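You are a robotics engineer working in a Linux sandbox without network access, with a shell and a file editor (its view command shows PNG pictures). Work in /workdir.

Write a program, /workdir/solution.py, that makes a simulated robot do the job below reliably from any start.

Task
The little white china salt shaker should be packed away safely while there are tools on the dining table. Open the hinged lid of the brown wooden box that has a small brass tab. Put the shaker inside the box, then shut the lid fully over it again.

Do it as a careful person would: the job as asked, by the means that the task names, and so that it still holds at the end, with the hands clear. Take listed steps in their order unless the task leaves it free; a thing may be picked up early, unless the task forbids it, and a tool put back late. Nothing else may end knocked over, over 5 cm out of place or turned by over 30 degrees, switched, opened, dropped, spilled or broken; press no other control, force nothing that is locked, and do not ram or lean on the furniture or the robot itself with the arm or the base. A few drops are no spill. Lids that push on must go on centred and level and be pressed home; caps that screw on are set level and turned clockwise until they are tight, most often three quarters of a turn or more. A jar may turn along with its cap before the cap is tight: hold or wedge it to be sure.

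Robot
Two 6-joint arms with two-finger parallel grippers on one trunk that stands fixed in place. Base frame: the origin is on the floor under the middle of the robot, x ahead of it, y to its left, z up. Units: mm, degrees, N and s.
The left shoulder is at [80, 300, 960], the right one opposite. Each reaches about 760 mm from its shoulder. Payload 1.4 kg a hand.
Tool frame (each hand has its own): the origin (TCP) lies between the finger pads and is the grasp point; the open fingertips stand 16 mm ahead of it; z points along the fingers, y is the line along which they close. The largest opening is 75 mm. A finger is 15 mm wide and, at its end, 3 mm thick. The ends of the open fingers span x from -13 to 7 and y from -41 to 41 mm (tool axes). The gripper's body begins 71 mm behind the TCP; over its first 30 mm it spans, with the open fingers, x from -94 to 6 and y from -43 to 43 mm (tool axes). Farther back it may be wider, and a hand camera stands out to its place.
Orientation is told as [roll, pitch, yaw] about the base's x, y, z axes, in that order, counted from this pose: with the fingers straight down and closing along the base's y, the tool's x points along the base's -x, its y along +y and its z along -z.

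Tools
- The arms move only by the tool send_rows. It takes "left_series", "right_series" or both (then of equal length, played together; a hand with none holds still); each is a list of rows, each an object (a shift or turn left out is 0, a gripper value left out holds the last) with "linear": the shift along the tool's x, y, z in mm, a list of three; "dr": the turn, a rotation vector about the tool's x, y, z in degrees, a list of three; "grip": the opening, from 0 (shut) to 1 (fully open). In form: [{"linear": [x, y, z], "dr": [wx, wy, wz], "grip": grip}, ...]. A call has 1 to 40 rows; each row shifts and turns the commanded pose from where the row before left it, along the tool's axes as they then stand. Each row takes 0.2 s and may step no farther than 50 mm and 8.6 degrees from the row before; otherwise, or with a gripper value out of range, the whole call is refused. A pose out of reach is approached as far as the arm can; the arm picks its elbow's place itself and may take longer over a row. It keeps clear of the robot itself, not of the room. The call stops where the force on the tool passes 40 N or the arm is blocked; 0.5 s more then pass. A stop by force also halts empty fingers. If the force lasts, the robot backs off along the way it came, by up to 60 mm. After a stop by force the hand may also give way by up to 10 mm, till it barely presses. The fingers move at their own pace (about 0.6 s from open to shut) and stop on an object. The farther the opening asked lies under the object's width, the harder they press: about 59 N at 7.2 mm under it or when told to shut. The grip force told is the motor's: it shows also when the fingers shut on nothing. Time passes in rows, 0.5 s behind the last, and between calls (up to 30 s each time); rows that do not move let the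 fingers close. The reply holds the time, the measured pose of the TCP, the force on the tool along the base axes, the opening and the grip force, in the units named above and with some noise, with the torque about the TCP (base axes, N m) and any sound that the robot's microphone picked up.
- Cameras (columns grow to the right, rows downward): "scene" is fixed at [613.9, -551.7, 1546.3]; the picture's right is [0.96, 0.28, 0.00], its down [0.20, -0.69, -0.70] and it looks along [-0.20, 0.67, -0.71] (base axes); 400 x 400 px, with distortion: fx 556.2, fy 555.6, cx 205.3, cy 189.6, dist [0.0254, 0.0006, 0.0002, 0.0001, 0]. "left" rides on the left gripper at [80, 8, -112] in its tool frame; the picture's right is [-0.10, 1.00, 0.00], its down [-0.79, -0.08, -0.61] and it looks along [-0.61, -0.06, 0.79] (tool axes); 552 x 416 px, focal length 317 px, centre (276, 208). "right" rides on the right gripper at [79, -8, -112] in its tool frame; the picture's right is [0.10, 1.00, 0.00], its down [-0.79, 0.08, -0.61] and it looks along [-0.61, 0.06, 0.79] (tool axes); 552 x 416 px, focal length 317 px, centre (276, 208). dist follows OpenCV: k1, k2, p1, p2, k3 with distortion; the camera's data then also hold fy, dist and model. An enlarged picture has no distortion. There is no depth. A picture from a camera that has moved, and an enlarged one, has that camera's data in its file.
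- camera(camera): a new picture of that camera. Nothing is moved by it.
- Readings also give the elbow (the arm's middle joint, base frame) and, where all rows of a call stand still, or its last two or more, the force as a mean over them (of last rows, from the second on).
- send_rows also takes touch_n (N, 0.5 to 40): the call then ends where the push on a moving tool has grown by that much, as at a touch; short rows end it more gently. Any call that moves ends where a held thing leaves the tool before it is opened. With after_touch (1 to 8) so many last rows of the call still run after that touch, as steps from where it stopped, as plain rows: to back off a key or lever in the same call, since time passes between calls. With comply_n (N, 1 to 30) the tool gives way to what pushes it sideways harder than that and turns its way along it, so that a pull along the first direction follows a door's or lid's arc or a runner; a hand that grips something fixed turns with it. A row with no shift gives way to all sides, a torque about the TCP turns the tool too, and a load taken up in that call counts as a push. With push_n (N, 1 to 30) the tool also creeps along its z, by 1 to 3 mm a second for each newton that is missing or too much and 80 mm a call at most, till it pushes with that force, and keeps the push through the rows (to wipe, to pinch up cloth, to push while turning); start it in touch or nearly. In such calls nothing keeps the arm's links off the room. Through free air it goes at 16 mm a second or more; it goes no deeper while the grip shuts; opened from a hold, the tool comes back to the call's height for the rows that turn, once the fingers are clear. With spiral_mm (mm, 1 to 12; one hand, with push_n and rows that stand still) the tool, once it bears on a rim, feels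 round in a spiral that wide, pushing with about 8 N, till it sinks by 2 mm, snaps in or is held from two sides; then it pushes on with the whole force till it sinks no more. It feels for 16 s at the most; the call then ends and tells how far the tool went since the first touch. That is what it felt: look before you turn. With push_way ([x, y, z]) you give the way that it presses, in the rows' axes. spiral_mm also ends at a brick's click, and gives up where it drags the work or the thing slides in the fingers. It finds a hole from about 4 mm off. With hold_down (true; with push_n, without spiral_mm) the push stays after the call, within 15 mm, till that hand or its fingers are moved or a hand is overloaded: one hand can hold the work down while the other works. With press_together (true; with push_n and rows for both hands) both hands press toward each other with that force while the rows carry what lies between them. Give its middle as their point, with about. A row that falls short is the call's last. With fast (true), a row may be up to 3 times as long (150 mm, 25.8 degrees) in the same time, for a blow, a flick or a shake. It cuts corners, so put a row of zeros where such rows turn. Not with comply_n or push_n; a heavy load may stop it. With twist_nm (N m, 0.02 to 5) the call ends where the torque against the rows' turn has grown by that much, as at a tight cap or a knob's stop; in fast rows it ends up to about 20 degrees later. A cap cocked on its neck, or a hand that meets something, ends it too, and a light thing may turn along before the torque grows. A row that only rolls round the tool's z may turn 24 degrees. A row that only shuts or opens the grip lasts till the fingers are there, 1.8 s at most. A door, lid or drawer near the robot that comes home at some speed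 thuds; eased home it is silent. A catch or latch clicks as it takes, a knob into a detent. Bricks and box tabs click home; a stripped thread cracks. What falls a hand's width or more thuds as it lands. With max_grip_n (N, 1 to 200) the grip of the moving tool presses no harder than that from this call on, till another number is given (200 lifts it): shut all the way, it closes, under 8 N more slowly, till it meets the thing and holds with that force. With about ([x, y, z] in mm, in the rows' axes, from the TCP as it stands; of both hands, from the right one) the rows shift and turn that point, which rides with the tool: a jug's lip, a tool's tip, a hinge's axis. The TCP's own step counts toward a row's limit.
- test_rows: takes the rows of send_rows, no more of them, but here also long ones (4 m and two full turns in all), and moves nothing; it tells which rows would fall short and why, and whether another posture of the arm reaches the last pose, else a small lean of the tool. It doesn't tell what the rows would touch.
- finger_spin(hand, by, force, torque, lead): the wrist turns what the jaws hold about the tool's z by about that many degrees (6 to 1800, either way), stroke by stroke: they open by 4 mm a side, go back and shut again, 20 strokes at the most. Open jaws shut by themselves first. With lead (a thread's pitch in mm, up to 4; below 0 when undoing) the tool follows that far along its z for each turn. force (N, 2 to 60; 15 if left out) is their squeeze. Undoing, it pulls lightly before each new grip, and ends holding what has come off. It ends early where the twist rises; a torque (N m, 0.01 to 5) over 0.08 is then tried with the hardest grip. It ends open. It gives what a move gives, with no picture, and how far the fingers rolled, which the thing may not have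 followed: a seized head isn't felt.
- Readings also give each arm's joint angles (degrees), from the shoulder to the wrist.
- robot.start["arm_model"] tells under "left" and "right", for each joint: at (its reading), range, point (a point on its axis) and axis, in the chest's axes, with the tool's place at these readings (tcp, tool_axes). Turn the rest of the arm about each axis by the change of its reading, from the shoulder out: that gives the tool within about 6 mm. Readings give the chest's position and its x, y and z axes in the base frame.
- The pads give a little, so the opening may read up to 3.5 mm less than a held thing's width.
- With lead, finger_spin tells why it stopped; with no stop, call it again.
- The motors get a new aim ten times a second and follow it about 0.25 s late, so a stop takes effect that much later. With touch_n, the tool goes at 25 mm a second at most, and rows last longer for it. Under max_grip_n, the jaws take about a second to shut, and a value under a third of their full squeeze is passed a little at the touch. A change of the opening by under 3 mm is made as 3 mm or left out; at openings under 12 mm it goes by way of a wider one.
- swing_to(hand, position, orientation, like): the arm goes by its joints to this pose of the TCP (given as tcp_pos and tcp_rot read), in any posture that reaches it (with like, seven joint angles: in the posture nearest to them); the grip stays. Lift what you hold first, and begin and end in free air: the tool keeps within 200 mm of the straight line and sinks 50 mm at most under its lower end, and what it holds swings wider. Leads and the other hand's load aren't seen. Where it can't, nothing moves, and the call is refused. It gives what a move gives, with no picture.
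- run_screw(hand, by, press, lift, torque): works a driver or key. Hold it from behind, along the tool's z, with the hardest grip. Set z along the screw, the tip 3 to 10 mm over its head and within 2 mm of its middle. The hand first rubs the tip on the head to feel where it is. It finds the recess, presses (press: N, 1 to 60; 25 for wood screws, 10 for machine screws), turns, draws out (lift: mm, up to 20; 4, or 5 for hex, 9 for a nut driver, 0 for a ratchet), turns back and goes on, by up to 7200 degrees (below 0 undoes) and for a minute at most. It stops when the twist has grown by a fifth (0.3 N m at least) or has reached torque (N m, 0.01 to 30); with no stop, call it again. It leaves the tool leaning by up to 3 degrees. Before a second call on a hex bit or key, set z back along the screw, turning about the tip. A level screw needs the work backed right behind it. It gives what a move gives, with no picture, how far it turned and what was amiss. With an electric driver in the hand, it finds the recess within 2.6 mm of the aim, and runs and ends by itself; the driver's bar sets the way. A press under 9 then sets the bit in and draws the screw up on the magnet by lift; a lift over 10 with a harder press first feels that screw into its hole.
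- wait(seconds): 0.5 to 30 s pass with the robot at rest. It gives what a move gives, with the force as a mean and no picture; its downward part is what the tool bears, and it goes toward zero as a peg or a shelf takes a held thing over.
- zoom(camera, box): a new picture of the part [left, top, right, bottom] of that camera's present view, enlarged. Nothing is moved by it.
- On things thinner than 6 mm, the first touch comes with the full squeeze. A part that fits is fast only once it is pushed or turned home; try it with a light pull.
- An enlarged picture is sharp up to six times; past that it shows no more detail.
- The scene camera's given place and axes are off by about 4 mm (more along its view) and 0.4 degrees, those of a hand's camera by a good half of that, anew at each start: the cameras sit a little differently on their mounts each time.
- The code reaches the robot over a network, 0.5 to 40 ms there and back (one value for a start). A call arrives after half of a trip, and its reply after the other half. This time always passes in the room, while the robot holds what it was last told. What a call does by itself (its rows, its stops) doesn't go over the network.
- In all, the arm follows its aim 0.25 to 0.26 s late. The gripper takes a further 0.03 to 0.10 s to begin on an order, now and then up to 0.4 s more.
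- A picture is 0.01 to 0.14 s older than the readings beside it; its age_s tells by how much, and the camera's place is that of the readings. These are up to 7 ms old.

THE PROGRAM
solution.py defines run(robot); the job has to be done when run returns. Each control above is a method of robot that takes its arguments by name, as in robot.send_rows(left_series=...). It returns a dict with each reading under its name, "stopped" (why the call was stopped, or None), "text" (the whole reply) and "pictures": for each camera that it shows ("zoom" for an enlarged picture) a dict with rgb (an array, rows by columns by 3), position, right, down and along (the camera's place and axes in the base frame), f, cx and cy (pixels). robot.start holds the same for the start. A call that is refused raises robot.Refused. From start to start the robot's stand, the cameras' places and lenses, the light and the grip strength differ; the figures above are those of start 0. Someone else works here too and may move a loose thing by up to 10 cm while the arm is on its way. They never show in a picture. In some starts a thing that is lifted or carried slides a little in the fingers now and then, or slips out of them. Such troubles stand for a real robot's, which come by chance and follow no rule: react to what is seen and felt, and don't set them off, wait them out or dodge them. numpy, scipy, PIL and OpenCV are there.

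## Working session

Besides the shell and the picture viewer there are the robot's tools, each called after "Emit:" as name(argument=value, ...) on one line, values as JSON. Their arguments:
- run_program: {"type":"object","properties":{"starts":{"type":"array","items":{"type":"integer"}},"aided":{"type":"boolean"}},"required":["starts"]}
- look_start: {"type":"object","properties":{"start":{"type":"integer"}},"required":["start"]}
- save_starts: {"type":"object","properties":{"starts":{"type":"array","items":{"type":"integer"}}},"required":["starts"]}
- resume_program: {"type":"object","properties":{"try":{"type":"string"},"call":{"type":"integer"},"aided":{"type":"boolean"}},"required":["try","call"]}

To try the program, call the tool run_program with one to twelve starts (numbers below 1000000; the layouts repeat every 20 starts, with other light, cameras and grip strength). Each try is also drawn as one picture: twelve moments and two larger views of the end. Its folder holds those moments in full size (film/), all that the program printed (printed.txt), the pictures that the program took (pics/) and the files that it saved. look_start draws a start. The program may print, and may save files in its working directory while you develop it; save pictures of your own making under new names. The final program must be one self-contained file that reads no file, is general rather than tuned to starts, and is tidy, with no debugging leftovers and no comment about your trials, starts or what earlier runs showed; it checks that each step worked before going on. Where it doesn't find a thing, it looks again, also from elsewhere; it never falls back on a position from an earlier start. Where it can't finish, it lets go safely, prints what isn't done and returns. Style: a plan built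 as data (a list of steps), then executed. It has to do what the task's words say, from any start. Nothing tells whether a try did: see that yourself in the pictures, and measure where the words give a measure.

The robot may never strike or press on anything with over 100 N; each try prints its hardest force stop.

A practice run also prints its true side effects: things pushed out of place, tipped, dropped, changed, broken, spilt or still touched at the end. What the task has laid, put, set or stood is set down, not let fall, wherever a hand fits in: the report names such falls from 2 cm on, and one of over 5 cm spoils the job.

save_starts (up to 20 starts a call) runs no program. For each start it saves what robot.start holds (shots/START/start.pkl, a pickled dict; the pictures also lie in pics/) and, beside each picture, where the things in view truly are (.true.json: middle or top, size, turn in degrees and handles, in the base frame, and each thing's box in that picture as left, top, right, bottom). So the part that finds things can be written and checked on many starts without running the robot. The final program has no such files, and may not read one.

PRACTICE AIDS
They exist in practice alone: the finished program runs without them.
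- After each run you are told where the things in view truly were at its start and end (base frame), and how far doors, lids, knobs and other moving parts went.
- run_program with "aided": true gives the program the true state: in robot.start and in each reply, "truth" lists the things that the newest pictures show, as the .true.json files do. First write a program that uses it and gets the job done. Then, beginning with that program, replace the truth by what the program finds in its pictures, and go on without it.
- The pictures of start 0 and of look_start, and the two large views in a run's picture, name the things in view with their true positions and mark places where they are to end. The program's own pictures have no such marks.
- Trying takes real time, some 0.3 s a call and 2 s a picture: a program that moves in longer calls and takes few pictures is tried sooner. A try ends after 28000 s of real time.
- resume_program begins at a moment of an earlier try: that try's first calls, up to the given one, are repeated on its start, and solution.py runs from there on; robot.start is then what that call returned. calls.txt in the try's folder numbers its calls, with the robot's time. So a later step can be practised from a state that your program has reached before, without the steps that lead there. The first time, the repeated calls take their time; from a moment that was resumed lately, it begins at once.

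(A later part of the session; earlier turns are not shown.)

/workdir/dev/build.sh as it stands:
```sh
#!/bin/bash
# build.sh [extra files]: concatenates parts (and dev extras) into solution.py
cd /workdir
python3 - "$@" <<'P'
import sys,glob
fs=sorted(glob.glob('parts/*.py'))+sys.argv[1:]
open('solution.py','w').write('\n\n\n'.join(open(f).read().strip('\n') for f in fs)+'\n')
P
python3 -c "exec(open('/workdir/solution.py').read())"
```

View /workdir/dev/m.png

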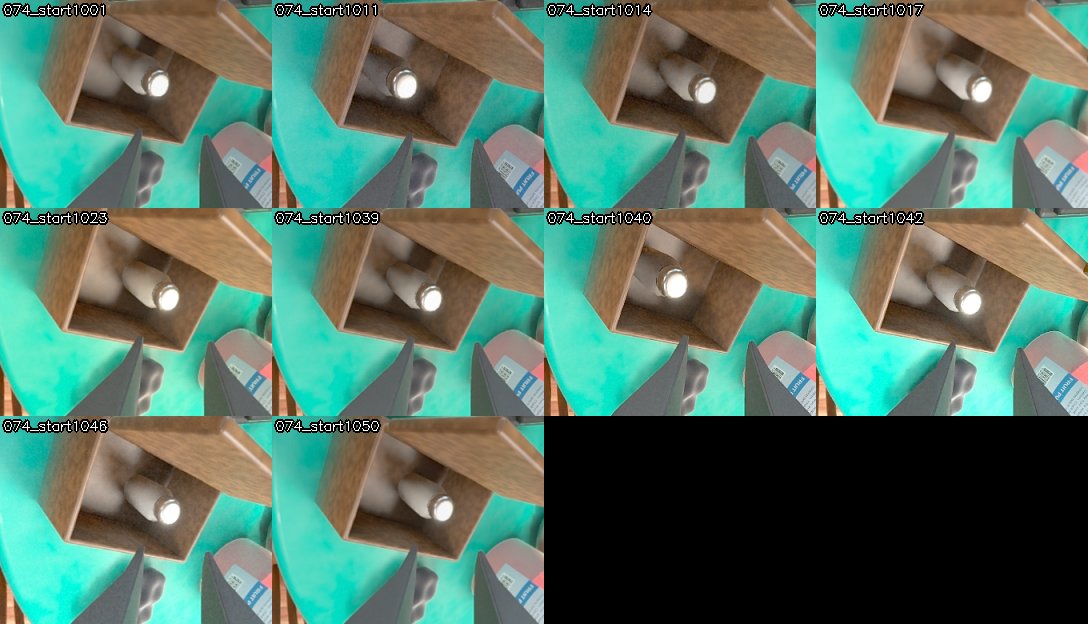

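```bash
cd /workdir && dev/build.sh && sed -n 1,560p solution.py
```

```text
"""Packs the salt shaker into the hinged wooden box.

Outlines of the box and the shaker are fitted to the pictures; one Gaussian belief holds their places together with
the errors of the arms and cameras. The steps of the job are listed in PLAN, at the end. Units: mm, degrees, N.
"""

import collections
import contextlib
import heapq
import itertools

import cv2
import numpy as np
from scipy.spatial.transform import Rotation

# ---------------------------------------------------------------- geometry

FINGERS_DOWN = np.diag([-1.0, 1.0, -1.0])
UP = np.array([0.0, 0.0, 1.0])


def rot(vector):
    """Rotation matrix of a rotation vector in degrees."""
    return cv2.Rodrigues(np.radians(np.asarray(vector, float)))[0]


def rotvec(matrix):
    return Rotation.from_matrix(matrix).as_rotvec(degrees=True)


def pose(matrix=np.eye(3), place=(0, 0, 0)):
    out = np.eye(4)
    out[:3, :3], out[:3, 3] = matrix, place
    return out


def nudge(values):
    """A frame from a shift and a rotation vector."""
    return pose(rot(values[3:6]), values[:3])


def inv(frame):
    return pose(frame[:3, :3].T, -frame[:3, :3].T @ frame[:3, 3])


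def apply(frame, points):
    return np.asarray(points, float) @ frame[:3, :3].T + frame[:3, 3]


def shifted(frame, by):
    """The same frame moved along the base axes."""
    return pose(frame[:3, :3], frame[:3, 3] + by)


def unit(vectors):
    return vectors / (np.linalg.norm(vectors, axis=-1, keepdims=True) + 1e-12)


def difference(a, b):
    """Shift (mm) and turn (degrees), in base axes, that lead from frame a to frame b."""
    return np.r_[b[:3, 3] - a[:3, 3], rotvec(b[:3, :3] @ a[:3, :3].T)]


def between(a, b, share):
    step = difference(a, b) * share
    return pose(rot(step[3:]) @ a[:3, :3], a[:3, 3] + step[:3])


def steps_between(a, b, pace):
    """How many steps lead from frame a to frame b, each of at most pace mm and a sixth as many degrees."""
    step = difference(a, b)
    return max(1, int(np.ceil(max(np.linalg.norm(step[:3]), 6 * np.linalg.norm(step[3:])) / pace)))


def aimed(heading, tilt, roll=0.0):
    """Tool axes with the fingers tilted up from straight down toward a heading."""
    return rot([0, 0, heading]) @ rot([0, -tilt, 0]) @ FINGERS_DOWN @ rot([0, 0, roll])


def grid(*axes):
    return np.stack(np.meshgrid(*axes, indexing="ij"), -1).reshape(-1, len(axes)).astype(float)


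class Chain:
    """Kinematics of one arm."""

    JOINTS = [0, 1, 3, 4, 5, 6]
    STRETCHED_ELBOW = 22.0

    def __init__(self, start, side):
        model = start["arm_model"][side]
        chest = pose(np.array(start["chest axes"]).T, start["chest position"])
        self.home = np.array(model["at"])[self.JOINTS]
        self.limits = np.array(model["range"])[self.JOINTS] + [1.0, -1.0]
        self.limits[2, 0] = self.STRETCHED_ELBOW
        self.points = apply(chest, np.array(model["point"])[self.JOINTS])
        self.axes = unit(np.array(model["axis"])[self.JOINTS] @ chest[:3, :3].T)
        axes = Rotation.from_matrix(np.array(model["tool_axes"]).T).as_matrix()
        self.tool = chest @ pose(axes, model["tcp"])

    def links(self, angles):
        frames = [np.eye(4)]
        for point, axis, turn in zip(self.points, self.axes, angles - self.home):
            matrix = rot(axis * turn)
            frames.append(frames[-1] @ pose(matrix, point - matrix @ point))
        return np.array(frames[1:])

    def forward(self, angles):
        return self.links(angles)[-1] @ self.tool

    def motion(self, angles):
        """The tool's pose, and its shift and turn for a degree of each joint."""
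        links = self.links(angles)
        tool = links[-1] @ self.tool
        axes = np.einsum("nij,nj->ni", links[:, :3, :3], self.axes)
        points = np.einsum("nij,nj->ni", links[:, :3, :3], self.points) + links[:, :3, 3]
        return tool, np.c_[np.radians(np.cross(axes, tool[:3, 3] - points)), axes].T

    def solve(self, goal, angles, errors=0.0, free=False):
        """Joint readings for a tool pose, given their errors, and by how much (mm) they miss it."""
        weight = np.array([1, 1, 1, 4, 4, 4])
        low, high = (angles - 1, angles + 1) if free else self.limits.T
        for _ in range(25):
            tool, jacobian = self.motion(angles + errors)
            miss, jacobian = difference(tool, goal) * weight, jacobian * weight[:, None]
            if np.linalg.norm(miss) < 0.02:
                break
            for _ in range(2):  # the second time without the joints that are at their limits
                step = np.linalg.solve(jacobian.T @ jacobian + 0.02 * np.eye(6), jacobian.T @ miss)
                jacobian = jacobian * (np.where(step > 0, high - angles, angles - low) > 0)
            angles = np.clip(angles + step * min(1, 25 / np.abs(step).max()), low, high)
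        return angles, np.linalg.norm(miss)


# ---------------------------------------------------------------- shapes

TABLE_HEIGHT = 750.0

# The box's frame: origin under its middle, x along the hinge, the tab toward -y.
BODY = np.array([[-75, -50, 0], [75, 50, 90.0]])
HOLLOW = np.array([[-71, -46, 5.5], [71, 46, 90.0]])
LID = np.array([[-75, -50, 91], [75, 50, 99.2]])
TAB = np.array([[-16, -66.3, 92.5], [16, -50, 98]])
LABEL = np.array([[-42, -50.3, 24], [42, -50.3, 49.5]])
HINGE = np.array([0, 50, 99.0])
LID_OPEN = 100.0
ROUNDING = 1.5
EDGE_NOISE = 2.5


def lid_frame(angle):
    """Carries the shut lid to this opening angle, in the box's frame."""
    matrix = rot([-angle, 0, 0])
    return pose(matrix, HINGE - matrix @ HINGE)


def walls():
    blocks = []
    for axis, end in ((0, 0), (0, 1), (1, 0), (1, 1), (2, 0)):
        block = BODY.copy()
        block[1 - end, axis] = HOLLOW[end, axis]
        blocks.append(block)
    return blocks


def block_edges(block, rounding, step=4.0):
    """Rows of (point on the rounding's axis, one face normal, the other, piece of edge) along a block's edges."""
    inner, axes, rows = block + [[rounding], [-rounding]], np.eye(3), []
    for k in range(3):
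        i, j, length = (k + 1) % 3, (k + 2) % 3, np.ptp(inner[:, k])
        count = int(np.ceil(length / step))
        for a, b, share in grid([0, 1], [0, 1], (np.arange(count) + 0.5) / max(count, 1)):
            point = np.zeros(3)
            point[[i, j, k]] = inner[int(a), i], inner[int(b), j], inner[0, k] + share * length
            rows.append([point, axes[i] * (2 * a - 1), axes[j] * (2 * b - 1), axes[k] * length / count])
    return np.array(rows)


def blocked(eye, points, blocks):
    """Which points are hidden from the eye by any of these blocks."""
    blocks = np.array(blocks) + [[0.9], [-0.9]]
    crossing = (blocks[:, :, None] - eye) / (points - eye + 1e-9)
    enter, leave = crossing.min(1).max(2), crossing.max(1).min(2)
    return ((enter < leave) & (enter < 1) & (leave > 0)).any(0)


def edge_contour(edges, eye, rounding):
    """Where rounded edges show from the eye: points, directions, outward normals and weights."""
    centre, first, second, along = edges.transpose(1, 0, 2)
    sight, corner = eye - centre, (first + second) / 2 ** 0.5
    facing = 1 * ((sight * first).sum(1) > rounding) + ((sight * second).sum(1) > rounding)
    rim = unit(np.cross(along, sight))
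    rim *= np.sign((rim * corner).sum(1))[:, None]
    outward = np.where(facing[:, None] == 1, rim, corner)
    return centre + rounding * outward, along, outward, np.array([0, 1, 0.15])[facing]


WALLS = walls()
BODY_EDGES = block_edges(BODY, ROUNDING)
LID_EDGES = np.vstack([block_edges(LID, ROUNDING, 2.5), block_edges(TAB, ROUNDING, 2)])
LABEL_EDGES = block_edges(LABEL, 0)
LABEL_EDGES = LABEL_EDGES[LABEL_EDGES[:, 1:3, 1].sum(1) < 0]
MOUTH_EDGES = block_edges(HOLLOW, 0)
MOUTH_EDGES = MOUTH_EDGES[MOUTH_EDGES[:, 1:3, 2].sum(1) > 0] * [[1, 1, 1], [-1, -1, 1], [-1, -1, 1], [1, 1, 1]]


def behind_box(eye, points, angle):
    """Which points (box frame) the box or its lid hides from the eye."""
    to_lid = inv(lid_frame(angle))
    return blocked(eye, points, WALLS) | blocked(apply(to_lid, eye), apply(to_lid, points), [LID, TAB])


def box_outline(box, angle):
    """Outline of the box, given its frame in the camera's frame and its lid's angle."""
    eye, lid = inv(box)[:3, 3], lid_frame(angle)
    points, along, outward, weight = edge_contour(LID_EDGES, apply(inv(lid), eye), ROUNDING)
    underside = (LID_EDGES[:, 0, 2] < LID[:, 2].mean()) & (LID_EDGES[:, 1:3, 2].sum(1) < 0)
    seam = underside & (LID_EDGES[:, 0, 1] > LID[0, 1])
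    parts = [(apply(lid, points), along @ lid[:3, :3].T, outward @ lid[:3, :3].T, weight * ~(seam & (angle < 8)))]
    points, along, outward, weight = edge_contour(BODY_EDGES, eye, ROUNDING)
    top = BODY_EDGES[:, 1:3, 2].sum(1) > 0
    # Seen at a slant, the varnish mirrors the tablecloth and the edges near the foot fade.
    squareness = (BODY_EDGES[:, 1:3] * unit(eye - points)[:, None]).sum(2).max(1)
    weight *= np.where(points[:, 2] < 5, 0.1 + 0.9 * ramp(squareness, 0.15, 0.45), 1)
    parts.append((points, along, outward, np.where(top, (weight > 0) * 0.5 * (angle > 8), weight)))
    points, along, outward, weight = edge_contour(MOUTH_EDGES, eye, 0)
    parts.append((points, along, outward, (weight > 0) * 0.5 * (angle > 8)))
    points, first, second, along = LABEL_EDGES.transpose(1, 0, 2)
    facing = unit(eye - LABEL.mean(0))[1] < -0.08
    parts.append((points, along, (first + second) * [1, 0, 1], np.full(len(points), 1.0 * facing)))
    points, along, outward, weight = map(np.concatenate, zip(*parts))
    weight *= ~behind_box(eye, points, angle)
    pale = np.arange(len(points)) >= len(points) - len(LABEL_EDGES)
    return Outline(apply(box, points), along @ box[:3, :3].T, outward @ box[:3, :3].T, weight, pale)


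# The shaker's frame: origin under its foot, z up its axis. Its profile is a list of (radius, height).
SHAKER = np.array([[0, 0], [18, 0], [18.9, 2], [20, 51.3], [14, 61.7], [14.7, 62.2], [14.7, 72], [13.3, 74.6], [11, 75],
                   [0, 75]])
SHAKER_RADIUS = 19.3
SHAKER_MIDDLE = 27.0
SHAKER_HULL = np.array([[r * np.cos(a), r * np.sin(a), z] for a in np.arange(12) * np.pi / 6
                        for r, z in ((19, 0), (19.3, 17), (19.7, 34), (20, 51), (15, 63), (15, 75))])


def shaker_outline(shaker, box, angle):
    """Outline of the shaker where the box doesn't hide it, given both frames in the camera's frame."""
    eye = inv(shaker)[:3, 3]
    distance, bearing = np.hypot(*eye[:2]), np.arctan2(eye[1], eye[0])
    normals = unit(np.diff(SHAKER, axis=0))[:, ::-1] * [1, -1]
    limits = (SHAKER[:-1, 0] - normals[:, 1] * (eye[2] - SHAKER[:-1, 1]) / (normals[:, 0] + 1e-9)) / distance
    rows = []
    for k, (a, b) in enumerate(zip(SHAKER, SHAKER[1:])):
        count = int((b[1] - a[1]) / 2.2)
        for side, share in grid([-1, 1], (np.arange(count) + 0.5) / max(count, 1)):
            turn = side * np.arccos(np.clip(limits[k], -1, 1))
            rows.append([*(a + share * (b - a)), turn, 0, *(b - a) / count, *normals[k], abs(limits[k]) < 1])
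        for turn in np.radians(np.arange(5, 360, 10)) if k else ():
            rim = (np.cos(turn) > limits[k - 1]) != (np.cos(turn) > limits[k])
            rows.append([*a, turn, np.radians(10) * a[0], 0, 0, *unit(normals[k - 1] + normals[k]), 0.7 * rim])
    radius, height, turn, around, *slope, out, up, weight = np.array(rows).T
    radial = np.c_[np.cos(bearing + turn), np.sin(bearing + turn), 0 * turn]
    points = radius[:, None] * radial + height[:, None] * UP
    along = around[:, None] * np.cross(UP, radial) + slope[0][:, None] * radial + slope[1][:, None] * UP
    probes = points + np.arange(2, 50, 4)[:, None, None] * unit(eye - points)
    inside = np.hypot(probes[..., 0], probes[..., 1]) < np.interp(probes[..., 2], *SHAKER.T[::-1]) - 1.2
    outward = out[:, None] * radial + up[:, None] * UP
    hidden = inside.any(0) | behind_box(inv(box)[:3, 3], apply(inv(box) @ shaker, points), angle)
    turned = shaker[:3, :3].T
    return Outline(apply(shaker, points), along @ turned, outward @ turned, weight * ~hidden, height < 56)


def hand_parts(opening):
    """Convex pieces of the hand that its camera sees, in the tool's frame."""
    parts = [grid([7, -94], [-55, 55], [-57, -100])]
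    for side in (-1, 1):
        inner = opening / 2
        tip = grid([7, -13], [inner, inner + 4], [17])
        base = grid([7, -90], [inner, inner + 33], [-62])
        parts.append(np.vstack([tip, base]) * [1, side, 1])
    return parts


def hand_cloud(opening):
    """Points on the fingers, the gripper's body and its camera, in the tool's frame."""
    depth = np.arange(-16, 70, 4.0)
    thick = np.interp(depth, [-16, 8, 27, 48, 62], [3, 6.5, 13, 21, 28])
    back = np.interp(depth, [-16, -9, 8, 36, 52], [-6, -12, -25, -55, -94])
    parts = [np.c_[7 + share * (back - 7), side * (opening / 2 + outer * thick), -depth]
             for share, side, outer in grid([0, 0.3, 1], [-1, 1], [0, 1])]
    parts.append(grid([6, -94], np.linspace(-43, 43, 9), [-72, -82, -92]))
    parts.append(grid([-14, -74], [-25, 0, 25], np.arange(-105, -280, -15)))
    parts.append(grid(np.arange(-10, 80, 5), [-12, 12], [-117, -129]))
    parts.append(grid([70, 87, 104], [-20, 0, 20], [-105, -122, -139]))
    return np.vstack(parts)


FINGER_PROFILE = np.array([[-23.5, 0, -8], [-11, 0, 8.9], [-5, 0, 14.9], [6, 0, 14.8], [6, 2.9, 13.3], [6, 6.4, -8],
                           [6, 13.1, -27]])


def finger_outline(tool, opening):
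    """Outline of the two fingertips, given the tool's frame in the camera's frame."""
    points, along, outward = [], [], []
    for side in (-1, 1):
        corners = (FINGER_PROFILE + [0, opening / 2, 0]) * [1, side, 1]
        middle = np.array([-5, side * (opening / 2 + 3), -15])
        for a, b, count in zip(corners, corners[1:], (8, 4, 4, 2, 8, 6)):
            line = a + (b - a) * ((np.arange(count) + 0.5) / count)[:, None]
            points.append(line)
            along.append(np.tile((b - a) / count, (count, 1)))
            outward.append(unit(line - middle))
    points, along, outward = map(np.concatenate, (points, along, outward))
    return Outline(apply(tool, points), along @ tool[:3, :3].T, outward @ tool[:3, :3].T, 1.5)


# ---------------------------------------------------------------- pictures

def sample(image, pixels):
    """Bilinear look-up at an array of (column, row) places."""
    flat = np.float32(pixels).reshape(-1, 2)
    padded = np.vstack([flat, np.zeros((1024 - len(flat) % 1024, 2), np.float32)]).reshape(-1, 1024, 2)
    values = cv2.remap(image, padded, None, cv2.INTER_LINEAR, borderMode=cv2.BORDER_REPLICATE)
    return values.reshape((-1,) + image.shape[2:])[:len(flat)].reshape(pixels.shape[:-1] + image.shape[2:])


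def ramp(values, zero, one):
    return np.clip((values - zero) / (one - zero), 0, 1)


def told_camera(picture):
    axes = np.c_[picture["right"], picture["down"], picture["along"]]
    return pose(Rotation.from_matrix(axes).as_matrix(), picture["position"])


class View:
    """An undistorted picture and its colour classes; camera gives the camera's true frame for a belief."""

    def __init__(self, picture, camera=None):
        self.f = picture["f"]
        self.centre = np.array([picture["cx"], picture["cy"]]) - 0.5
        self.rgb = picture["rgb"]
        if picture.get("dist") is not None:
            ideal = np.array([[self.f, 0, self.centre[0]], [0, self.f, self.centre[1]], [0, 0, 1]])
            lens = ideal.copy()
            lens[1, 1] = picture.get("fy", self.f)
            self.rgb = cv2.undistort(self.rgb, lens, np.array(picture["dist"], float), None, ideal)
        self.camera = camera or (lambda belief: told_camera(picture) @ nudge(belief["scene"]))
        self.log = cv2.GaussianBlur(np.log(np.float32(self.rgb) + 20), (0, 0), 0.8)
        red, green, blue = cv2.split(self.log)
        self.cloth = ramp(green - red, 0.25, 0.5) * ramp(green, 3.7, 4.0)
        self.wood = ramp(red - green, -0.15, 0.05) * ramp(red - green, 0.75, 0.6) * ramp(green - blue, 0.05, 0.15)
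        self.pale = (ramp(np.abs(red - green + 0.03), 0.4, 0.25) * ramp(np.abs(green - blue - 0.05), 0.35, 0.22)
                     * ramp(green, 4.4, 4.7))
        self.free = np.zeros(red.shape, np.float32)
        self.free[3:-3, 3:-3] = 1
        self.ridges = None

    def pixels(self, points):
        """Where points given in the camera's frame show."""
        return self.centre + self.f * points[..., :2] / np.maximum(points[..., 2:], 1.0)

    def hide(self, points, margin=4):
        """Rules out what the convex hull of these points (camera frame) covers."""
        hull = cv2.convexHull(np.int32(np.round(self.pixels(points))))
        cv2.fillConvexPoly(self.free, hull, 0)
        cv2.polylines(self.free, [hull], True, 0, 2 * margin)

    def edge_near(self, pixels, normals):
        """How much of an edge across these normals lies within a few pixels, from 0 to 1."""
        if self.ridges is None:
            smooth = cv2.GaussianBlur(self.log, (0, 0), 1.0)
            across, down = cv2.Sobel(smooth, -1, 1, 0) / 8, cv2.Sobel(smooth, -1, 0, 1) / 8
            slopes = [np.linalg.norm(across * np.float32(np.cos(a)) + down * np.float32(np.sin(a)), axis=2)
                      for a in np.arange(8) * np.pi / 8]
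            sharp = [ramp(slopes[k] - 1.5 * slopes[(k + 4) % 8], 0.01, 0.06) for k in range(8)]
            self.ridges = np.array([cv2.GaussianBlur(cv2.dilate(s, np.ones((3, 3))), (0, 0), 2) for s in sharp])
        way = np.int32(np.round(np.arctan2(normals[..., 1], normals[..., 0]) * 8 / np.pi)) % 8
        column = np.clip(np.int32(pixels[..., 0] + 0.5), 0, self.free.shape[1] - 1)
        row = np.clip(np.int32(pixels[..., 1] + 0.5), 0, self.free.shape[0] - 1)
        return self.ridges[way, row, column]


class Outline:
    """Points on the edges that a model should show, in the camera's frame.

    along is the piece of edge that each point stands for; pale marks the edges of white parts.
    """

    def __init__(self, points, along, outward, weight, pale=False):
        self.points, self.along, self.outward = points, along, outward
        self.weight = weight * np.ones(len(points))
        self.pale = pale * np.ones(len(points))

    def drawn(self, view):
        """Pixels, outward normals and weights; a point weighs by the length of edge in sight that it stands for."""
        pixels = view.pixels(self.points)
        tangent = view.pixels(self.points + self.along) - pixels
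        normals = unit(tangent[:, ::-1] * [1, -1])
        outward = view.pixels(self.points + self.outward) - pixels
        normals *= np.where((normals * outward).sum(1) < 0, -1, 1)[:, None]
        seen = (sample(view.free, pixels) > 0.99) & (self.points[:, 2] > 25)
        return pixels, normals, self.weight * seen * np.minimum(np.linalg.norm(tangent, axis=1) / 4, 3)

    def grain(self, view):
        """The pixels by which an edge may miss its point though the model fits."""
        return np.clip(0.4 * view.f / np.maximum(self.points[:, 2], 25), 1, 2.5)


def edge_offsets(view, pixels, normals, pale, reach):
    """Distance along each normal to the most likely edge, and how clear that edge is."""
    steps = np.arange(-reach.max() - 1.5, reach.max() + 1.6, 0.5)
    sideways = np.array([-3, -1.5, 0, 1.5, 3])[:, None] * (normals[:, ::-1] * [1, -1])[:, None, None]
    line = pixels[:, None] + steps[:, None] * normals[:, None]
    colours = sample(view.log, line[:, :, None] + sideways).mean(2)
    change = colours[:, :-4] - colours[:, 4:]
    steps, line = steps[2:-2], line[:, 2:-2]
    strength = np.linalg.norm(change, axis=2)
    allowed = (change.sum(2) * pale[:, None] >= 0) * (1 - sample(view.cloth, line - 2.5 * normals[:, None]))
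    allowed *= np.abs(steps) <= reach[:, None]
    before, here, after = strength[:, :-2], strength[:, 1:-1], strength[:, 2:]
    clear = (here >= before) * (here > after) * ramp(here, 0.05, 0.3) * allowed[:, 1:-1]
    best = (clear * np.exp(-(steps[1:-1] / reach[:, None]) ** 2)).argmax(1)
    at = np.arange(len(best)), best
    fine = 0.25 * (before[at] - after[at]) / np.minimum(before[at] - 2 * here[at] + after[at], -1e-6)
    return steps[1:-1][best] + np.clip(fine, -0.5, 0.5), clear[at]


def pixel_slopes(view, outline_at, state):
    """How the outline's pixels move with each number of the state."""
    here = view.pixels(outline_at(state).points)
    nudged = [view.pixels(outline_at(state + step).points) for step in 0.01 * np.eye(len(state))]
    return (np.stack(nudged, -1) - here[..., None]) / 0.01


def rough_fits(view, outline_at, mean, cover, count=3, draws=1000):
    """A few distinct states, drawn from the belief, whose outlines lie near edges of the right colours."""
    outline, spread, random = outline_at(mean), np.linalg.cholesky(cover), np.random.default_rng(0)
    pixels, normals, weight = outline.drawn(view)
    picks = np.searchsorted(np.cumsum(weight), (np.arange(120) + 0.5) / 120 * weight.sum())
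    motion, normals = pixel_slopes(view, outline_at, mean)[picks] @ spread, normals[picks]
    wooden, gap = (outline.weight[picks] > 0.5) & (outline.pale[picks] == 0), 4 * normals
    guesses = random.standard_normal((draws, len(mean))) * np.linspace(0, 2, draws)[:, None] ** 0.5
    for jitter in (0.45, 0.25, 0.12, 0):
        moved = pixels[picks] + np.tensordot(guesses, motion, (1, 2))
        spilt = sample(view.cloth, moved - gap)
        border = sample(view.cloth, moved + gap) + sample(view.wood, moved - gap) - sample(view.wood, moved + gap)
        merit = view.edge_near(moved, normals) * (1 - spilt) - 0.5 * spilt + 0.3 * wooden * border
        score = (merit * sample(view.free, moved)).mean(1) - 0.002 * (guesses ** 2).sum(1)
        if jitter:
            kept = guesses[np.argsort(-score)[:draws // 20]]
            tries = np.repeat(kept, 19, 0)
            guesses = np.vstack([kept, tries + jitter * random.standard_normal(tries.shape)])
    for _ in range(count):
        best = score.argmax()
        score[np.abs(((moved - moved[best]) * normals).sum(2)).mean(1) < 2] = -np.inf
        yield mean + spread @ guesses[best]


def fit_outline(view, outline_at, mean, cover):
    """Updates a Gaussian belief so that the model's outline lies on the picture's edges.

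    Returns the new mean and covariance and a score: the share of the outline that was found, less if that is
    far from where it was expected, NaN if none is in sight.
    """
    expected = outline_at(mean).drawn(view)[2].sum()
    if expected < 12:
        return mean, cover, np.nan
    stiffness, results = np.linalg.inv(cover), [(-1, mean, cover, 0.0)]
    for state in rough_fits(view, outline_at, mean, cover):
        for turn, reach in enumerate((10, 8, 6, 4, 3, 2.5, 2.5)):
            outline = outline_at(state)
            pixels, normals, weight = outline.drawn(view)
            if turn % 3 == 0:
                motion = pixel_slopes(view, outline_at, state)
            use = np.flatnonzero(weight)
            if not len(use):
                break
            weight, grain = weight[use], outline.grain(view)[use]
            reaches = np.maximum(reach, 2.5 * grain)
            offset, clear = edge_offsets(view, pixels[use], normals[use], outline.pale[use], reaches)
            jacobian = np.einsum("ni,nik->nk", normals[use], motion[use])
            step = np.zeros(len(state))
            for _ in range(5):
                left = offset - jacobian @ step
                trust = weight * clear / (1 + (left / np.maximum(1.2 * grain, reach / 3)) ** 2) ** 2
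                trust /= (EDGE_NOISE * grain) ** 2
                information = stiffness + jacobian.T @ (trust[:, None] * jacobian)
                step = np.linalg.solve(information, jacobian.T @ (trust * offset) + stiffness @ (mean - state))
            state = state + step
        else:
            found = weight @ (ramp(clear, 0, 0.4) * ramp(np.abs(left) / grain, 2, 0.7))
            share = found / max(weight.sum(), 0.6 * expected)
            surprise = (state - mean) @ stiffness @ (state - mean)
            score = share - 0.01 * max(surprise - 15, 0)
            results.append((share - 0.002 * surprise, state, np.linalg.inv(information), score))
    return max(results, key=lambda result: result[0])[1:]


# ---------------------------------------------------------------- belief

JOINT_ERROR = np.array([1.2, 2.5, 2.5, 3.0, 2.0, 1.5])
TOOL_ERROR = np.array([2.5, 2.5, 2.5, 0.5, 0.5, 0.5])
SCENE_ERROR = np.array([5, 5, 7, 0.5, 0.5, 0.5])
PICTURE_ERROR = np.array([0.4, 0.4, 0.4, 0.1, 0.1, 0.1, 0.1])
BOX_STRAY = 135.0  # how far someone may have pushed the box,
BOX_SWIVEL = 40.0  # and turned it


class Belief:
    """One Gaussian over the errors of the arms and cameras and the places of the things."""

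    SPREADS = {"left joints": JOINT_ERROR, "left tool": TOOL_ERROR, "right joints": JOINT_ERROR,
               "right tool": TOOL_ERROR, "scene": SCENE_ERROR,
               "table": [30], "box": [1, 1, 1], "lid": [1], "shaker": [1] * 6, "home": [0, 0, 0]}

    def __init__(self):
        ends = np.cumsum([len(spread) for spread in self.SPREADS.values()])
        self.at = {name: np.arange(end - len(self.SPREADS[name]), end) for name, end in zip(self.SPREADS, ends)}
        self.mean = np.zeros(ends[-1])
        self.mean[self.at["table"]] = TABLE_HEIGHT
        self.cover = np.diag(np.concatenate(list(self.SPREADS.values())) ** 2)
        self.posture = np.eye(3)

    def __getitem__(self, name):
        return self.mean[self.at[name]]

    def __setitem__(self, name, values):
        self.mean[self.at[name]] = values

    def copy(self):
        other = Belief()
        other.adopt(self)
        return other

    def adopt(self, other):
        self.mean, self.cover, self.posture = other.mean.copy(), other.cover.copy(), other.posture

    def fade(self, name, kept, spread):
        """Keeps this share of what is known of a part and adds fresh doubt."""
        at = self.at[name]
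        self.cover[at] *= kept
        self.cover[:, at] *= kept
        self.cover[at, at] += np.square(spread)

    def reset(self, name, values, spread):
        self[name] = values
        self.fade(name, 0, spread)

    def loosen(self, name, spread):
        self.fade(name, 1, spread)

    def box_is_off(self, distance, angle):
        """Whether the box stands farther from its home than this, or is turned by more."""
        shift = self["box"] - self["home"]
        return np.linalg.norm(shift[:2]) > distance or abs(shift[2]) > angle

    def note_home(self):
        """Remembers where the box first stood; that place goes on being refined along with the cameras.
```

```bash
cd /workdir && sed -n 560,1080p solution.py
```

```text
        A place from which the box can't have been pushed to where it is now was seen wrongly, and is replaced.
        """
        if self.box_is_off(BOX_STRAY, BOX_SWIVEL):
            mix = np.eye(len(self.mean))
            mix[self.at["home"]] = mix[self.at["box"]]
            self.mean, self.cover = mix @ self.mean, mix @ self.cover @ mix.T

    @property
    def table(self):
        return self["table"][0]

    @property
    def lid(self):
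        return self["lid"][0]

    def box(self):
        x, y, yaw = self["box"]
        return pose(rot([0, 0, yaw]), [x, y, self.table])

    def shaker(self):
        values = self["shaker"]
        return pose(rot(values[3:]) @ self.posture, values[:3] + self.table * UP)

    def put_shaker(self, frame, spread):
        self.posture = frame[:3, :3]
        self.reset("shaker", [*(frame[:3, 3] - self.table * UP), 0, 0, 0], spread)

    def slopes(self, function):
        """How a function of the belief changes with each of its numbers."""
        here, other, columns = function(self), self.copy(), []
        for step in 0.01 * np.eye(len(self.mean)):
            other.mean = self.mean + step
            columns.append((function(other) - here) / 0.01)
        return np.array(columns).T

    def pin(self, name, camera):
        """Ties a thing's place on the table to its line of sight, however the camera and the table's height err."""
        sight = apply(inv(camera(self)), [*self[name][:2], self.table])

        def crossing(belief):
            frame = camera(belief)
            ray = frame[:3, :3] @ sight
            return (frame[:3, 3] + ray * (belief.table - frame[2, 3]) / ray[2])[:2]

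        mix = np.eye(len(self.mean))
        mix[self.at[name][:2]] += self.slopes(crossing)
        self.cover = mix @ self.cover @ mix.T

    def observe(self, view, thing, outline):
        """Returns the belief after fitting a thing's outline in a view, and the share of it that was found.

        thing gives its frame for a belief; outline takes that frame in the camera's frame and the lid's angle.
        """
        seen = inv(view.camera(self)) @ thing(self)

        def measure(belief):
            offset = inv(seen) @ inv(view.camera(belief)) @ thing(belief)
            return np.r_[difference(np.eye(4), offset), belief.lid]

        prior, slopes, after = measure(self), self.slopes(measure), self.copy()
        doubt = slopes @ self.cover @ slopes.T + np.diag(PICTURE_ERROR ** 2)
        found, left, share = fit_outline(view, lambda s: outline(seen @ nudge(s), s[6]), prior, doubt)
        gain = self.cover @ slopes.T @ np.linalg.inv(doubt)
        after.mean = self.mean + gain @ (found - prior)
        for _ in range(2):
            bend = measure(after) - prior - slopes @ (after.mean - self.mean)
            after.mean = self.mean + gain @ (found - prior - bend)
        after.cover = self.cover - gain @ (doubt - left) @ gain.T
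        after.cover = (after.cover + after.cover.T) / 2
        return after, share

    def fit_box(self, view):
        return self.observe(view, Belief.box, box_outline)

    def box_in_sight(self, view):
        """How much of the box's outline a view should show."""
        return box_outline(inv(view.camera(self)) @ self.box(), self.lid).drawn(view)[2].sum()

    def shaker_in_sight(self, view):
        to_camera = inv(view.camera(self))
        return shaker_outline(to_camera @ self.shaker(), to_camera @ self.box(), self.lid).drawn(view)[2].sum()

    def fit_shaker(self, view):
        box = inv(self.shaker()) @ self.box()
        return self.observe(view, Belief.shaker, lambda shaker, angle: shaker_outline(shaker, shaker @ box, angle))


# ---------------------------------------------------------------- searching

SEARCH_AREA = grid(np.arange(250, 1000, 4), np.arange(-550, 550, 4))
SHAKER_STRAY = 300.0


def shown_mean(view, camera, image, points, in_sight=True):
    """Mean of an image over the last axis of points (base frame), and the share of them that is in sight."""
    local = apply(inv(camera), points)
    pixels = view.pixels(local)
    seen = sample(view.free, pixels) * (local[..., 2] > 30) * in_sight
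    return (sample(image, pixels) * seen).sum(-1) / (seen.sum(-1) + 1e-6), seen.mean(-1)


def best_apart(places, scores, count, apart):
    """Indices of the best scores above 0 whose places lie apart."""
    scores, picks = scores.copy(), []
    while len(picks) < count and len(scores) and scores.max() > 0:
        picks.append(scores.argmax())
        scores[np.linalg.norm(places - places[picks[-1]], axis=1) < apart] = 0
    return picks


def box_candidates(view, belief, near):
    """Likely (x, y, yaw) of the box, near its last place if asked: brown all over, with cloth round its foot."""
    camera, places, yaws = view.camera(belief), SEARCH_AREA[(SEARCH_AREA % 12 < 4).all(1)], np.arange(-90, 90, 10)
    if near:
        places = places[np.linalg.norm(places - belief["box"][:2], axis=1) < BOX_STRAY]
        yaws = belief["box"][2] + np.linspace(-BOX_SWIVEL, BOX_SWIVEL, 11)
    places = np.c_[places, np.full(len(places), belief.table)]
    brown, seen = shown_mean(view, camera, view.wood, places[:, None] + grid([-25, 25], [-25, 25], [30, 70]))
    places = places[(brown > 0.6 - 0.3 * near) & (seen > 0.4)]
    if not len(places):
        return []
    inside = grid([-68, -25, 25, 68], [-43, 0, 43], [8, 50, 88])
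    ring = np.vstack([grid([-88, 88], [-40, -13, 13, 40], [0]), grid([-65, -33, 0, 33, 65], [-63, 63], [0])])
    sides = np.round(ring / [88, 63, 1] * 0.51)
    rows = []
    for yaw in yaws:
        turn = rot([0, 0, yaw]).T
        brown, seen = shown_mean(view, camera, view.wood, places[:, None] + inside @ turn)
        green = shown_mean(view, camera, view.cloth, places[:, None] + inside @ turn)[0]
        points = places[:, None] + ring @ turn
        facing = ((camera[:3, 3] - points) * (sides @ turn)).sum(2) > 0
        cloth, shown = shown_mean(view, camera, view.cloth, points[:, :, None])
        around = (cloth * shown * facing).sum(1) / ((shown * facing).sum(1) + 1)
        rows.append(np.c_[places[:, :2], np.full(len(places), yaw), brown - 2 * green + around + 0.3 * seen])
    rows = np.vstack(rows)
    return rows[best_apart(rows[:, :3] * [1, 1, 1.5], rows[:, 3] - (0.3 if near else 1.2), 3, 45), :3]


def resting_places(belief, near, lying):
    """Middles of the shaker's body, standing or lying on the table, near a place if one is given."""
    places = np.c_[SEARCH_AREA, np.full(len(SEARCH_AREA), belief.table)]
    if near is not None:
        places = places[np.linalg.norm((places - near)[:, :2], axis=1) < SHAKER_STRAY]
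    beside_box = (np.abs(apply(inv(belief.box()), places)[:, :2]) > BODY[1, :2] + 14).any(1)
    return places[beside_box] + UP * (SHAKER_RADIUS if lying else SHAKER_MIDDLE)


def shaker_candidates(view, belief, near, lying):
    """Likely frames of the shaker: a pale band of its size that is not pale all round."""
    camera, to_box = view.camera(belief), inv(belief.box())

    def mean_of(image, points):
        hidden = behind_box(apply(to_box, camera[:3, 3]), apply(to_box, points).reshape(-1, 3), belief.lid)
        return shown_mean(view, camera, image, points, ~hidden.reshape(points.shape[:-1]))

    middles = resting_places(belief, near, lying)
    spread = grid([0], [0], [0, 15] if lying else [-12, 3, 18])
    middles = middles[shown_mean(view, camera, view.pale, middles[:, None] + spread)[0] > 0.3]
    if not len(middles):
        return []
    postures = [rot([0, 0, turn]) @ rot([0, 90, 0]) for turn in range(0, 360, 20)] if lying else [np.eye(3)]
    sight, scores = unit(camera[:3, 3] - middles), []
    for axis in np.array(postures)[:, :, 2]:
        across = unit(np.cross(axis, sight)) * np.where(sight @ axis < 0, -1, 1)[:, None]
        axes = np.stack([np.cross(across, axis), across, 0 * across + axis], 1)

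        def pale_at(*spans):
            return mean_of(view.pale, middles[:, None] + (grid(*spans) - SHAKER_MIDDLE * UP) @ axes)

        body, seen = pale_at([0], [-13, 0, 13], [6, 16, 26, 36, 46])
        beside = sum(pale_at([0], [side], [5, 18, 32, 45])[0] for side in (-25, 25))
        below = pale_at([22], [-10, 0, 10], [-6])[0]
        above = pale_at([0], [-20, 20], [66, 74])[0] + pale_at([-10], [-10, 10], [84, 94])[0]
        scores.append(body - 0.5 * beside - 0.3 * (below + above) + 0.3 * seen - 0.4)
    scores = np.array(scores)
    return [pose(postures[scores[:, k].argmax()], middles[k]) @ pose(place=-SHAKER_MIDDLE * UP)
            for k in best_apart(middles, scores.max(0), 3, 25)]


class Cloth:
    """A map of the table: 1 where bare cloth has been seen, 0 where only something else has."""

    UNSEEN = 0.45

    def __init__(self):
        self.bare = np.full(len(SEARCH_AREA), self.UNSEEN)

    def note(self, view, belief):
        points = np.c_[SEARCH_AREA, np.full(len(SEARCH_AREA), belief.table)]
        cloth, seen = shown_mean(view, view.camera(belief), view.cloth, points[:, None])
        self.bare = np.where(seen > 0.5, (cloth > 0.5) | (self.bare == 1), self.bare)

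    def is_bare_along(self, places):
        """Whether the shaker's foot finds nothing in its way from the first of these places through the others."""
        track = np.vstack([np.linspace(a, b, 25) for a, b in itertools.pairwise(np.array(places)[:, :2])])
        track = track[np.linalg.norm(track - track[0], axis=1) > 2 * SHAKER_RADIUS]
        return all(self.bare[np.linalg.norm(SEARCH_AREA - place, axis=1) < 17].mean() > 0.52 for place in track)


def white_in_box(view, belief):
    """Whether a white patch shows through the mouth of the open box, which is brown inside."""
    camera, box = view.camera(belief), belief.box()
    mouth = grid(np.arange(-64, 65, 2), np.arange(-40, 41, 2), [HOLLOW[1, 2]])
    red, green, _ = cv2.split(view.log)
    white = ramp(green, 4.95, 5.2) * ramp(np.abs(red - green), 0.2, 0.1)
    in_sight = ~behind_box(apply(inv(box), camera[:3, 3]), mouth, belief.lid)
    share, seen = shown_mean(view, camera, white, apply(box, mouth), in_sight)
    return share * seen > 0.01


# ---------------------------------------------------------------- arms

FULL_OPENING = 75.0
FULL_SQUEEZE = 200.0
FRICTION_LAG = np.array([0.22, 0.8, 0.42, 0.33, 0.22, 0.22])  # degrees by which a moving joint trails its aim
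MISS_WEIGHT = np.array([1, 1, 1, 0.8, 0.8, 0.8])
SETTLING_ROWS = 4


class Arm:
    """Moves one hand by its believed true pose and takes pictures with its camera."""

    def __init__(self, robot, side, belief):
        self.robot, self.side, self.belief = robot, side, belief
        self.chain = Chain(robot.start, side)
        self.angles, self.lag = self.chain.home, np.zeros(6)
        self.take(robot.start)
        self.mount = self.told_mount = inv(self.tool()) @ told_camera(robot.start["pictures"][side])
        self.parking = shifted(self.tool(), [-20, 40 if side == "right" else -40, 100])

    def take(self, reply):
        """Takes over the readings of a reply."""
        def reading(name):
            return np.array(reply[f"{self.side}_{name}"], float)

        axes = Rotation.from_euler("xyz", reading("tcp_rot"), degrees=True).as_matrix() @ FINGERS_DOWN
        before = self.chain.forward(self.angles)
        read = pose(axes, reading("tcp_pos"))
        self.angles = self.chain.solve(read, reading("joint angles")[Chain.JOINTS], free=True)[0]
        self.opening, self.squeeze = float(reading("gripper_width")), float(reading("gripper_force"))
        kept = np.exp(-np.linalg.norm(difference(before, read) * [1, 1, 1, 3, 3, 3]) / 400)
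        self.belief[f"{self.side} tool"] *= kept
        self.belief.fade(f"{self.side} tool", kept, TOOL_ERROR * np.sqrt(1 - kept ** 2))

    def tool(self, belief=None):
        """Where the tool truly is."""
        belief = belief or self.belief
        return self.chain.forward(self.angles + belief[f"{self.side} joints"]) @ nudge(belief[f"{self.side} tool"])

    def camera(self, belief=None):
        return self.tool(belief) @ self.mount

    def angles_for(self, goal, near=None):
        """The joint readings that put the tool truly at this pose, and by how much they miss it."""
        return self.chain.solve(goal @ inv(nudge(self.belief[f"{self.side} tool"])),
                                self.angles if near is None else near, self.belief[f"{self.side} joints"])

    def waypoints(self, goals, pace):
        """Joint readings, one for each row, on straight lines through these true poses."""
        start, path = self.tool(), [self.angles]
        for goal in goals:
            count = steps_between(start, goal, pace)
            for share in np.arange(1, count + 1) / count:
                path.append(self.angles_for(between(start, goal, share), path[-1])[0])
            start = goal
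        return path[1:]

    def correction(self, goal):
        """Joint changes toward a nearby pose; joints that would have to turn back against their friction are spared."""
        jacobian = self.chain.motion(self.angles + self.belief[f"{self.side} joints"])[1] * MISS_WEIGHT[:, None]
        miss, options = difference(self.tool(), goal) * MISS_WEIGHT, []
        for used in grid(*[[0, 1]] * 6):
            part = jacobian * used
            step = np.linalg.solve(part.T @ part + 0.3 * np.eye(6), part.T @ miss)
            backlash = used * (np.sign(step) * FRICTION_LAG - self.lag)
            options.append((np.sum((part @ step - miss) ** 2) + np.sum((0.15 * jacobian * backlash) ** 2), step))
        return min(options, key=lambda option: option[0])[1]

    def follow(self, path, opening=None):
        """Passes through joint readings, leading each joint by its lag, and settles. False if the arm was stopped."""
        start, lag = self.angles, self.lag
        aims, rows = [start + lag], []
        for angles, step in zip(path, np.diff([start, *path], axis=0)):
            lag = lag + ramp(np.abs(step), 0.01, 0.05) * (np.sign(step) * FRICTION_LAG - lag)
            aims.append(angles + lag)
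        for a, b in itertools.pairwise(map(self.chain.forward, aims)):
            count = steps_between(a, b, 45)
            for k in range(count):
                step = difference(np.eye(4), inv(between(a, b, k / count)) @ between(a, b, (k + 1) / count))
                rows.append({"linear": step[:3].tolist(), "dr": step[3:].tolist()})
        if opening is not None:
            rows[0]["grip"] = opening / FULL_OPENING
        rows += [{"linear": [0, 0, 0]}] * SETTLING_ROWS
        for first in range(0, len(rows), 40):
            reply = self.robot.send_rows(**{f"{self.side}_series": rows[first:first + 40]})
            if reply["stopped"]:
                break
        self.take(reply)
        stuck = np.abs(self.angles - start) < 0.1
        self.lag = np.where(stuck, np.clip(aims[-1] - self.angles, -FRICTION_LAG, FRICTION_LAG), lag)
        if reply["stopped"]:
            self.lag = np.zeros(6)
        return not reply["stopped"]

    def miss(self, goal):
        return np.linalg.norm(difference(self.tool(), goal) * MISS_WEIGHT)

    def move(self, *goals, pace=30, within=None, opening=None):
        """Goes through these poses and, if asked, corrects until the last is met within so many mm."""
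        nearly_there = within and opening is None and max(map(self.miss, goals)) < 4.5
        free = nearly_there or self.follow(self.waypoints(goals, pace), opening)
        for _ in range(4 if within else 0):
            before, miss = self.tool(), self.miss(goals[-1])
            if not free or miss <= within:
                break
            free = self.follow([self.angles + self.correction(goals[-1])])
            if miss > 4.5 and self.miss(before) < 0.25 * miss:  # something is in the way
                break
        return free

    def grip(self, opening, force=FULL_SQUEEZE):
        rows = [{"grip": opening / FULL_OPENING}]
        self.take(self.robot.send_rows(**{f"{self.side}_series": rows}, max_grip_n=force))

    def rest(self, seconds):
        self.take(self.robot.wait(seconds=seconds))

    def look(self):
        """A picture from the hand's camera, with the hand itself ruled out."""
        view = View(self.robot.camera(camera=self.side)["pictures"][self.side], self.camera)
        for part in hand_parts(self.opening):
            view.hide(apply(inv(self.mount), part))
        return view

    def calibrate(self):
        """Finds the camera's place on the hand from the fingertips in its picture."""
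        view = self.look()
        view.free[3:-3, 3:-3] = 1
        view.cloth[:] = 0
        doubt = np.diag([3, 3, 3, 0.3, 0.3, 0.3]) ** 2
        fix, _, share = fit_outline(
            view, lambda s: finger_outline(inv(self.told_mount @ nudge(s)), self.opening), np.zeros(6), doubt)
        if share > 0.6:
            self.mount = self.told_mount @ nudge(fix)
        return share > 0.6


# ---------------------------------------------------------------- planning

REACH_MARGIN = np.array([3, 3, 11, 2, 3, 3])
CLUTTER = np.array([[-2000, -2000, -1000], [2000, 2000, 40]])  # where other things may lie, in the box's frame
LID_WIDE = 93.0
LID_SHUT = 1.5
TAB_GAP = 4.5
SHAKER_APPROACH = 60.0
SHAKER_RELEASE = 36.0
SHAKER_LIFT = 45.0
SHAKER_HOVER = 13.0
CROSSING_HEIGHT = 102.0
WRIST_SWING = 12.0  # how far the fingers may head to the left of their line from the shoulder
TILT_MERITS = {50: 0, 55: 8, 60: 6, 65: 4, 70: 2}


def block_distance(points, blocks):
    """Least signed distance from any of the points to any of the blocks."""
    blocks = np.array(blocks)
    beyond = np.maximum(blocks[:, :1] - points, points - blocks[:, 1:])
    return (np.linalg.norm(np.maximum(beyond, 0), axis=2) + np.minimum(beyond.max(2), 0)).min()


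def box_distance(points, angle):
    """Least distance to the box and its lid, for points in the box's frame."""
    return min(block_distance(points, WALLS), block_distance(apply(inv(lid_frame(angle)), points), [LID, TAB]))


def spare_reach(arm, goal, near=None):
    """Degrees by which the joints stay inside their safe range at this pose; below 0 it is out of reach."""
    angles, miss = arm.angles_for(goal, near)
    spare = np.minimum(angles - arm.chain.limits[:, 0], arm.chain.limits[:, 1] - angles) - REACH_MARGIN
    return spare.min() - miss


def find_route(arm, goal, vias, cloud, room, others=()):
    """The shortest way through some of the via poses that keeps a cloud on the hand clear of the box and of others."""
    start, to_box = arm.tool(), inv(arm.belief.box())

    def clearance(frame):
        gaps = [block_distance(apply(inv(other) @ frame, cloud), [block]) for other, block in others]
        return np.array([box_distance(apply(to_box @ frame, cloud), arm.belief.lid), *gaps])

    ends = [(frame, clearance(frame) - 2) for frame in (start, goal)]

    def is_free(frame):
        needs = [gaps + 0.15 * np.linalg.norm(frame[:3, 3] - end[:3, 3]) for end, gaps in ends]
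        return (clearance(frame) >= np.minimum(room, np.minimum(*needs))).all()

    def leg_works(a, b):
        count = steps_between(a, b, 12)
        shares = list(np.arange(1, count + 1) / count)
        return (all(is_free(between(a, b, share)) for share in shares[count // 2::-3] + shares)
                and all(spare_reach(arm, between(a, b, share)) > -7 for share in shares[::-4]))

    nodes = [start, goal, *filter(is_free, vias)]
    places = np.array([node[:3, 3] for node in nodes])
    apart = np.linalg.norm(places[:, None] - places, axis=2) + 1
    queue, unreached = [(0, 0, [0])], set(range(len(nodes)))
    while queue and queue[0][0] < 2 * apart[0, 1] + 250:
        _, length, route = heapq.heappop(queue)
        here = route[-1]
        if here in unreached and (here == 0 or leg_works(nodes[route[-2]], nodes[here])):
            if here == 1:
                return [nodes[k] for k in route[1:]]
            unreached.remove(here)
            for k in unreached:
                heapq.heappush(queue, (length + apart[here, k] + apart[k, 1], length + apart[here, k], route + [k]))
    return None


def air_vias(start, goal):
    """Poses behind and above the straight way between two."""
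    return [shifted(between(start, goal, share), [-back, 0, up])
            for share, back, up in grid(np.linspace(0, 1, 6), [0, 25, 50, 75, 110, 160], [0, 45, 100, 160])]


def corner_vias(belief, goal):
    """Poses at a goal's height and attitude that lie closely round the box's corners."""
    height, gaps = (inv(belief.box()) @ goal)[2, 3], [0, 10, 21, 28, 33, 39, 48, 65]
    places = [[x * (BODY[1, 0] + beside), y * (BODY[1, 1] + before), height]
              for x, y, beside, before in grid([-1, 1], [-1, 1], gaps, gaps) if min(beside, before) < 40]
    return [pose(goal[:3, :3], place) for place in apply(belief.box(), places)]


def tab_pose(belief, angle, headings, out=0.0, back=0.0):
    """The tool with the tab between its fingertips, or so far out from the lid and back along the fingers."""
    heading = np.interp(angle, [0, LID_OPEN], headings)
    corner = apply(pose(aimed(heading, 90, 90)), [7, 0, 15])
    place = [-3, LID[0, 1] - TAB_GAP - corner[1] - out, TAB[:, 2].mean()]
    return belief.box() @ lid_frame(angle) @ pose(aimed(heading, 88, 90), place) @ pose(place=[0, 0, -back])


def tab_clear_pose(belief, angle, headings, share=1.0):
    """The tool just off the tab: beside it while the lid is low, behind it while the lid is high."""
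    out, back = (np.interp(angle, [20, 70], ends) for ends in ([26, 6], [0, 50]))
    return tab_pose(belief, angle, headings, share * out, share * back)


def choose_tab_headings(arm):
    """How the fingers slant to the lid's front when it is shut and when it is open."""
    def merit(angle, heading):
        poses = tab_pose(arm.belief, angle, [heading] * 2), tab_clear_pose(arm.belief, angle, [heading] * 2)
        return min(6, *(spare_reach(arm, goal) for goal in poses)) - 0.2 * abs(heading - 20)

    return [max(range(5, 41, 3), key=lambda heading: merit(angle, heading)) for angle in (0, LID_OPEN)]


def seat_height(tilt):
    """How high over the shaker's foot the TCP is when fingers of this tilt hold the cap right above the shoulder."""
    return 82.0 - 0.21 * tilt


def cap_pose(shaker, heading, tilt):
    """The tool with a standing shaker's cap between its fingers; in closing they ride up the shoulder to their seat."""
    return pose(aimed(heading, tilt), shaker[:3, 3] + rot([0, 0, heading]) @ [-2.5, 0, seat_height(tilt) - 1.5])


def choose_set_down(arm, held):
    """Where to stand the shaker in the box: its frame in the box's frame, and a merit for the room round the hand.

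    Only where the hand can't get down far enough, the frame lies a little over the box's floor.
    """
    cloud = np.vstack([apply(inv(held), hand_cloud(SHAKER_RELEASE)), SHAKER_HULL[SHAKER_HULL[:, 2] > 30]])
    pointing, lid = inv(held)[:3, 2], arm.belief.lid if arm.belief.lid > LID_WIDE else LID_OPEN
    level = rot([0, 0, -np.degrees(np.arctan2(pointing[1], pointing[0]))])
    for gap, spare, bonus in ((0, 6, 110), (0, 0, 100), (7, 0, 0)):
        spots = [pose(rot([0, 0, heading]) @ level, [x, y, HOLLOW[0, 2] + gap])
                 for heading, x, y in grid(np.arange(-10, 41, 5), np.arange(-30, 46, 10), np.arange(-8, 17, 4))]
        rooms = np.array([box_distance(apply(spot, cloud), lid) for spot in spots])
        for k in np.argsort(-rooms)[:(rooms > 2).sum()]:
            goal = arm.belief.box() @ spots[k] @ inv(held)
            if min(spare_reach(arm, goal), spare_reach(arm, shifted(goal, CROSSING_HEIGHT * UP))) > spare:
                return spots[k], 2 * rooms[k] + bonus
    return None, 0.0


def choose_heading(arm, shaker, tilt):
    """The best (merit, heading) for fingers of this tilt on a standing shaker; (0, None) if no heading will do."""
    belief, cloud, best = arm.belief, hand_cloud(SHAKER_APPROACH), (0, None)
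    x, y, _ = shaker[:3, 3] - arm.chain.points[0]
    for heading in np.arange(-60, np.degrees(np.arctan2(y, x)) + WRIST_SWING, 5):
        goal = cap_pose(shaker, heading, tilt)
        room = min(box_distance(apply(inv(belief.box()) @ goal @ pose(place=[0, 0, -back]), cloud), belief.lid)
                   for back in (0, 30, 60))
        if room > 4:
            spare = min(spare_reach(arm, goal), spare_reach(arm, shifted(goal, SHAKER_LIFT * UP)) + 2)
            merit = (spare > 0) * (20 + min(room, 20) + min(spare, 12))
            best = max(best, (merit, heading), key=lambda option: option[0])
    return best


def choose_grasp(arm, merit_later):
    """Heading and tilt for taking the cap, given the merit of each tilt for setting the shaker down afterwards."""
    best = (0, None)
    for tilt, bonus in TILT_MERITS.items():
        merit, heading = choose_heading(arm, arm.belief.shaker(), tilt)
        later = merit and merit_later(tilt)
        if later:
            best = max(best, (merit + later + bonus, (heading, tilt)), key=lambda option: option[0])
    return best[1]


# ---------------------------------------------------------------- the job

TAB_OPENING = 30.0
TAB_CAGE = 12.0
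LID_ANGLES = [0, 20, 40, 60, 80, 98]
LID_CORNER = pose(place=[25, 0, -55])  # from the tab, in the tool's frame
FAIR_SIGHT = 55  # how much of the box's outline has to be in view to find it,
PLAIN_SIGHT = 105  # and to place it
CARRYING_SQUEEZE = 5.0
LIFTING_SQUEEZE = 12.0
```

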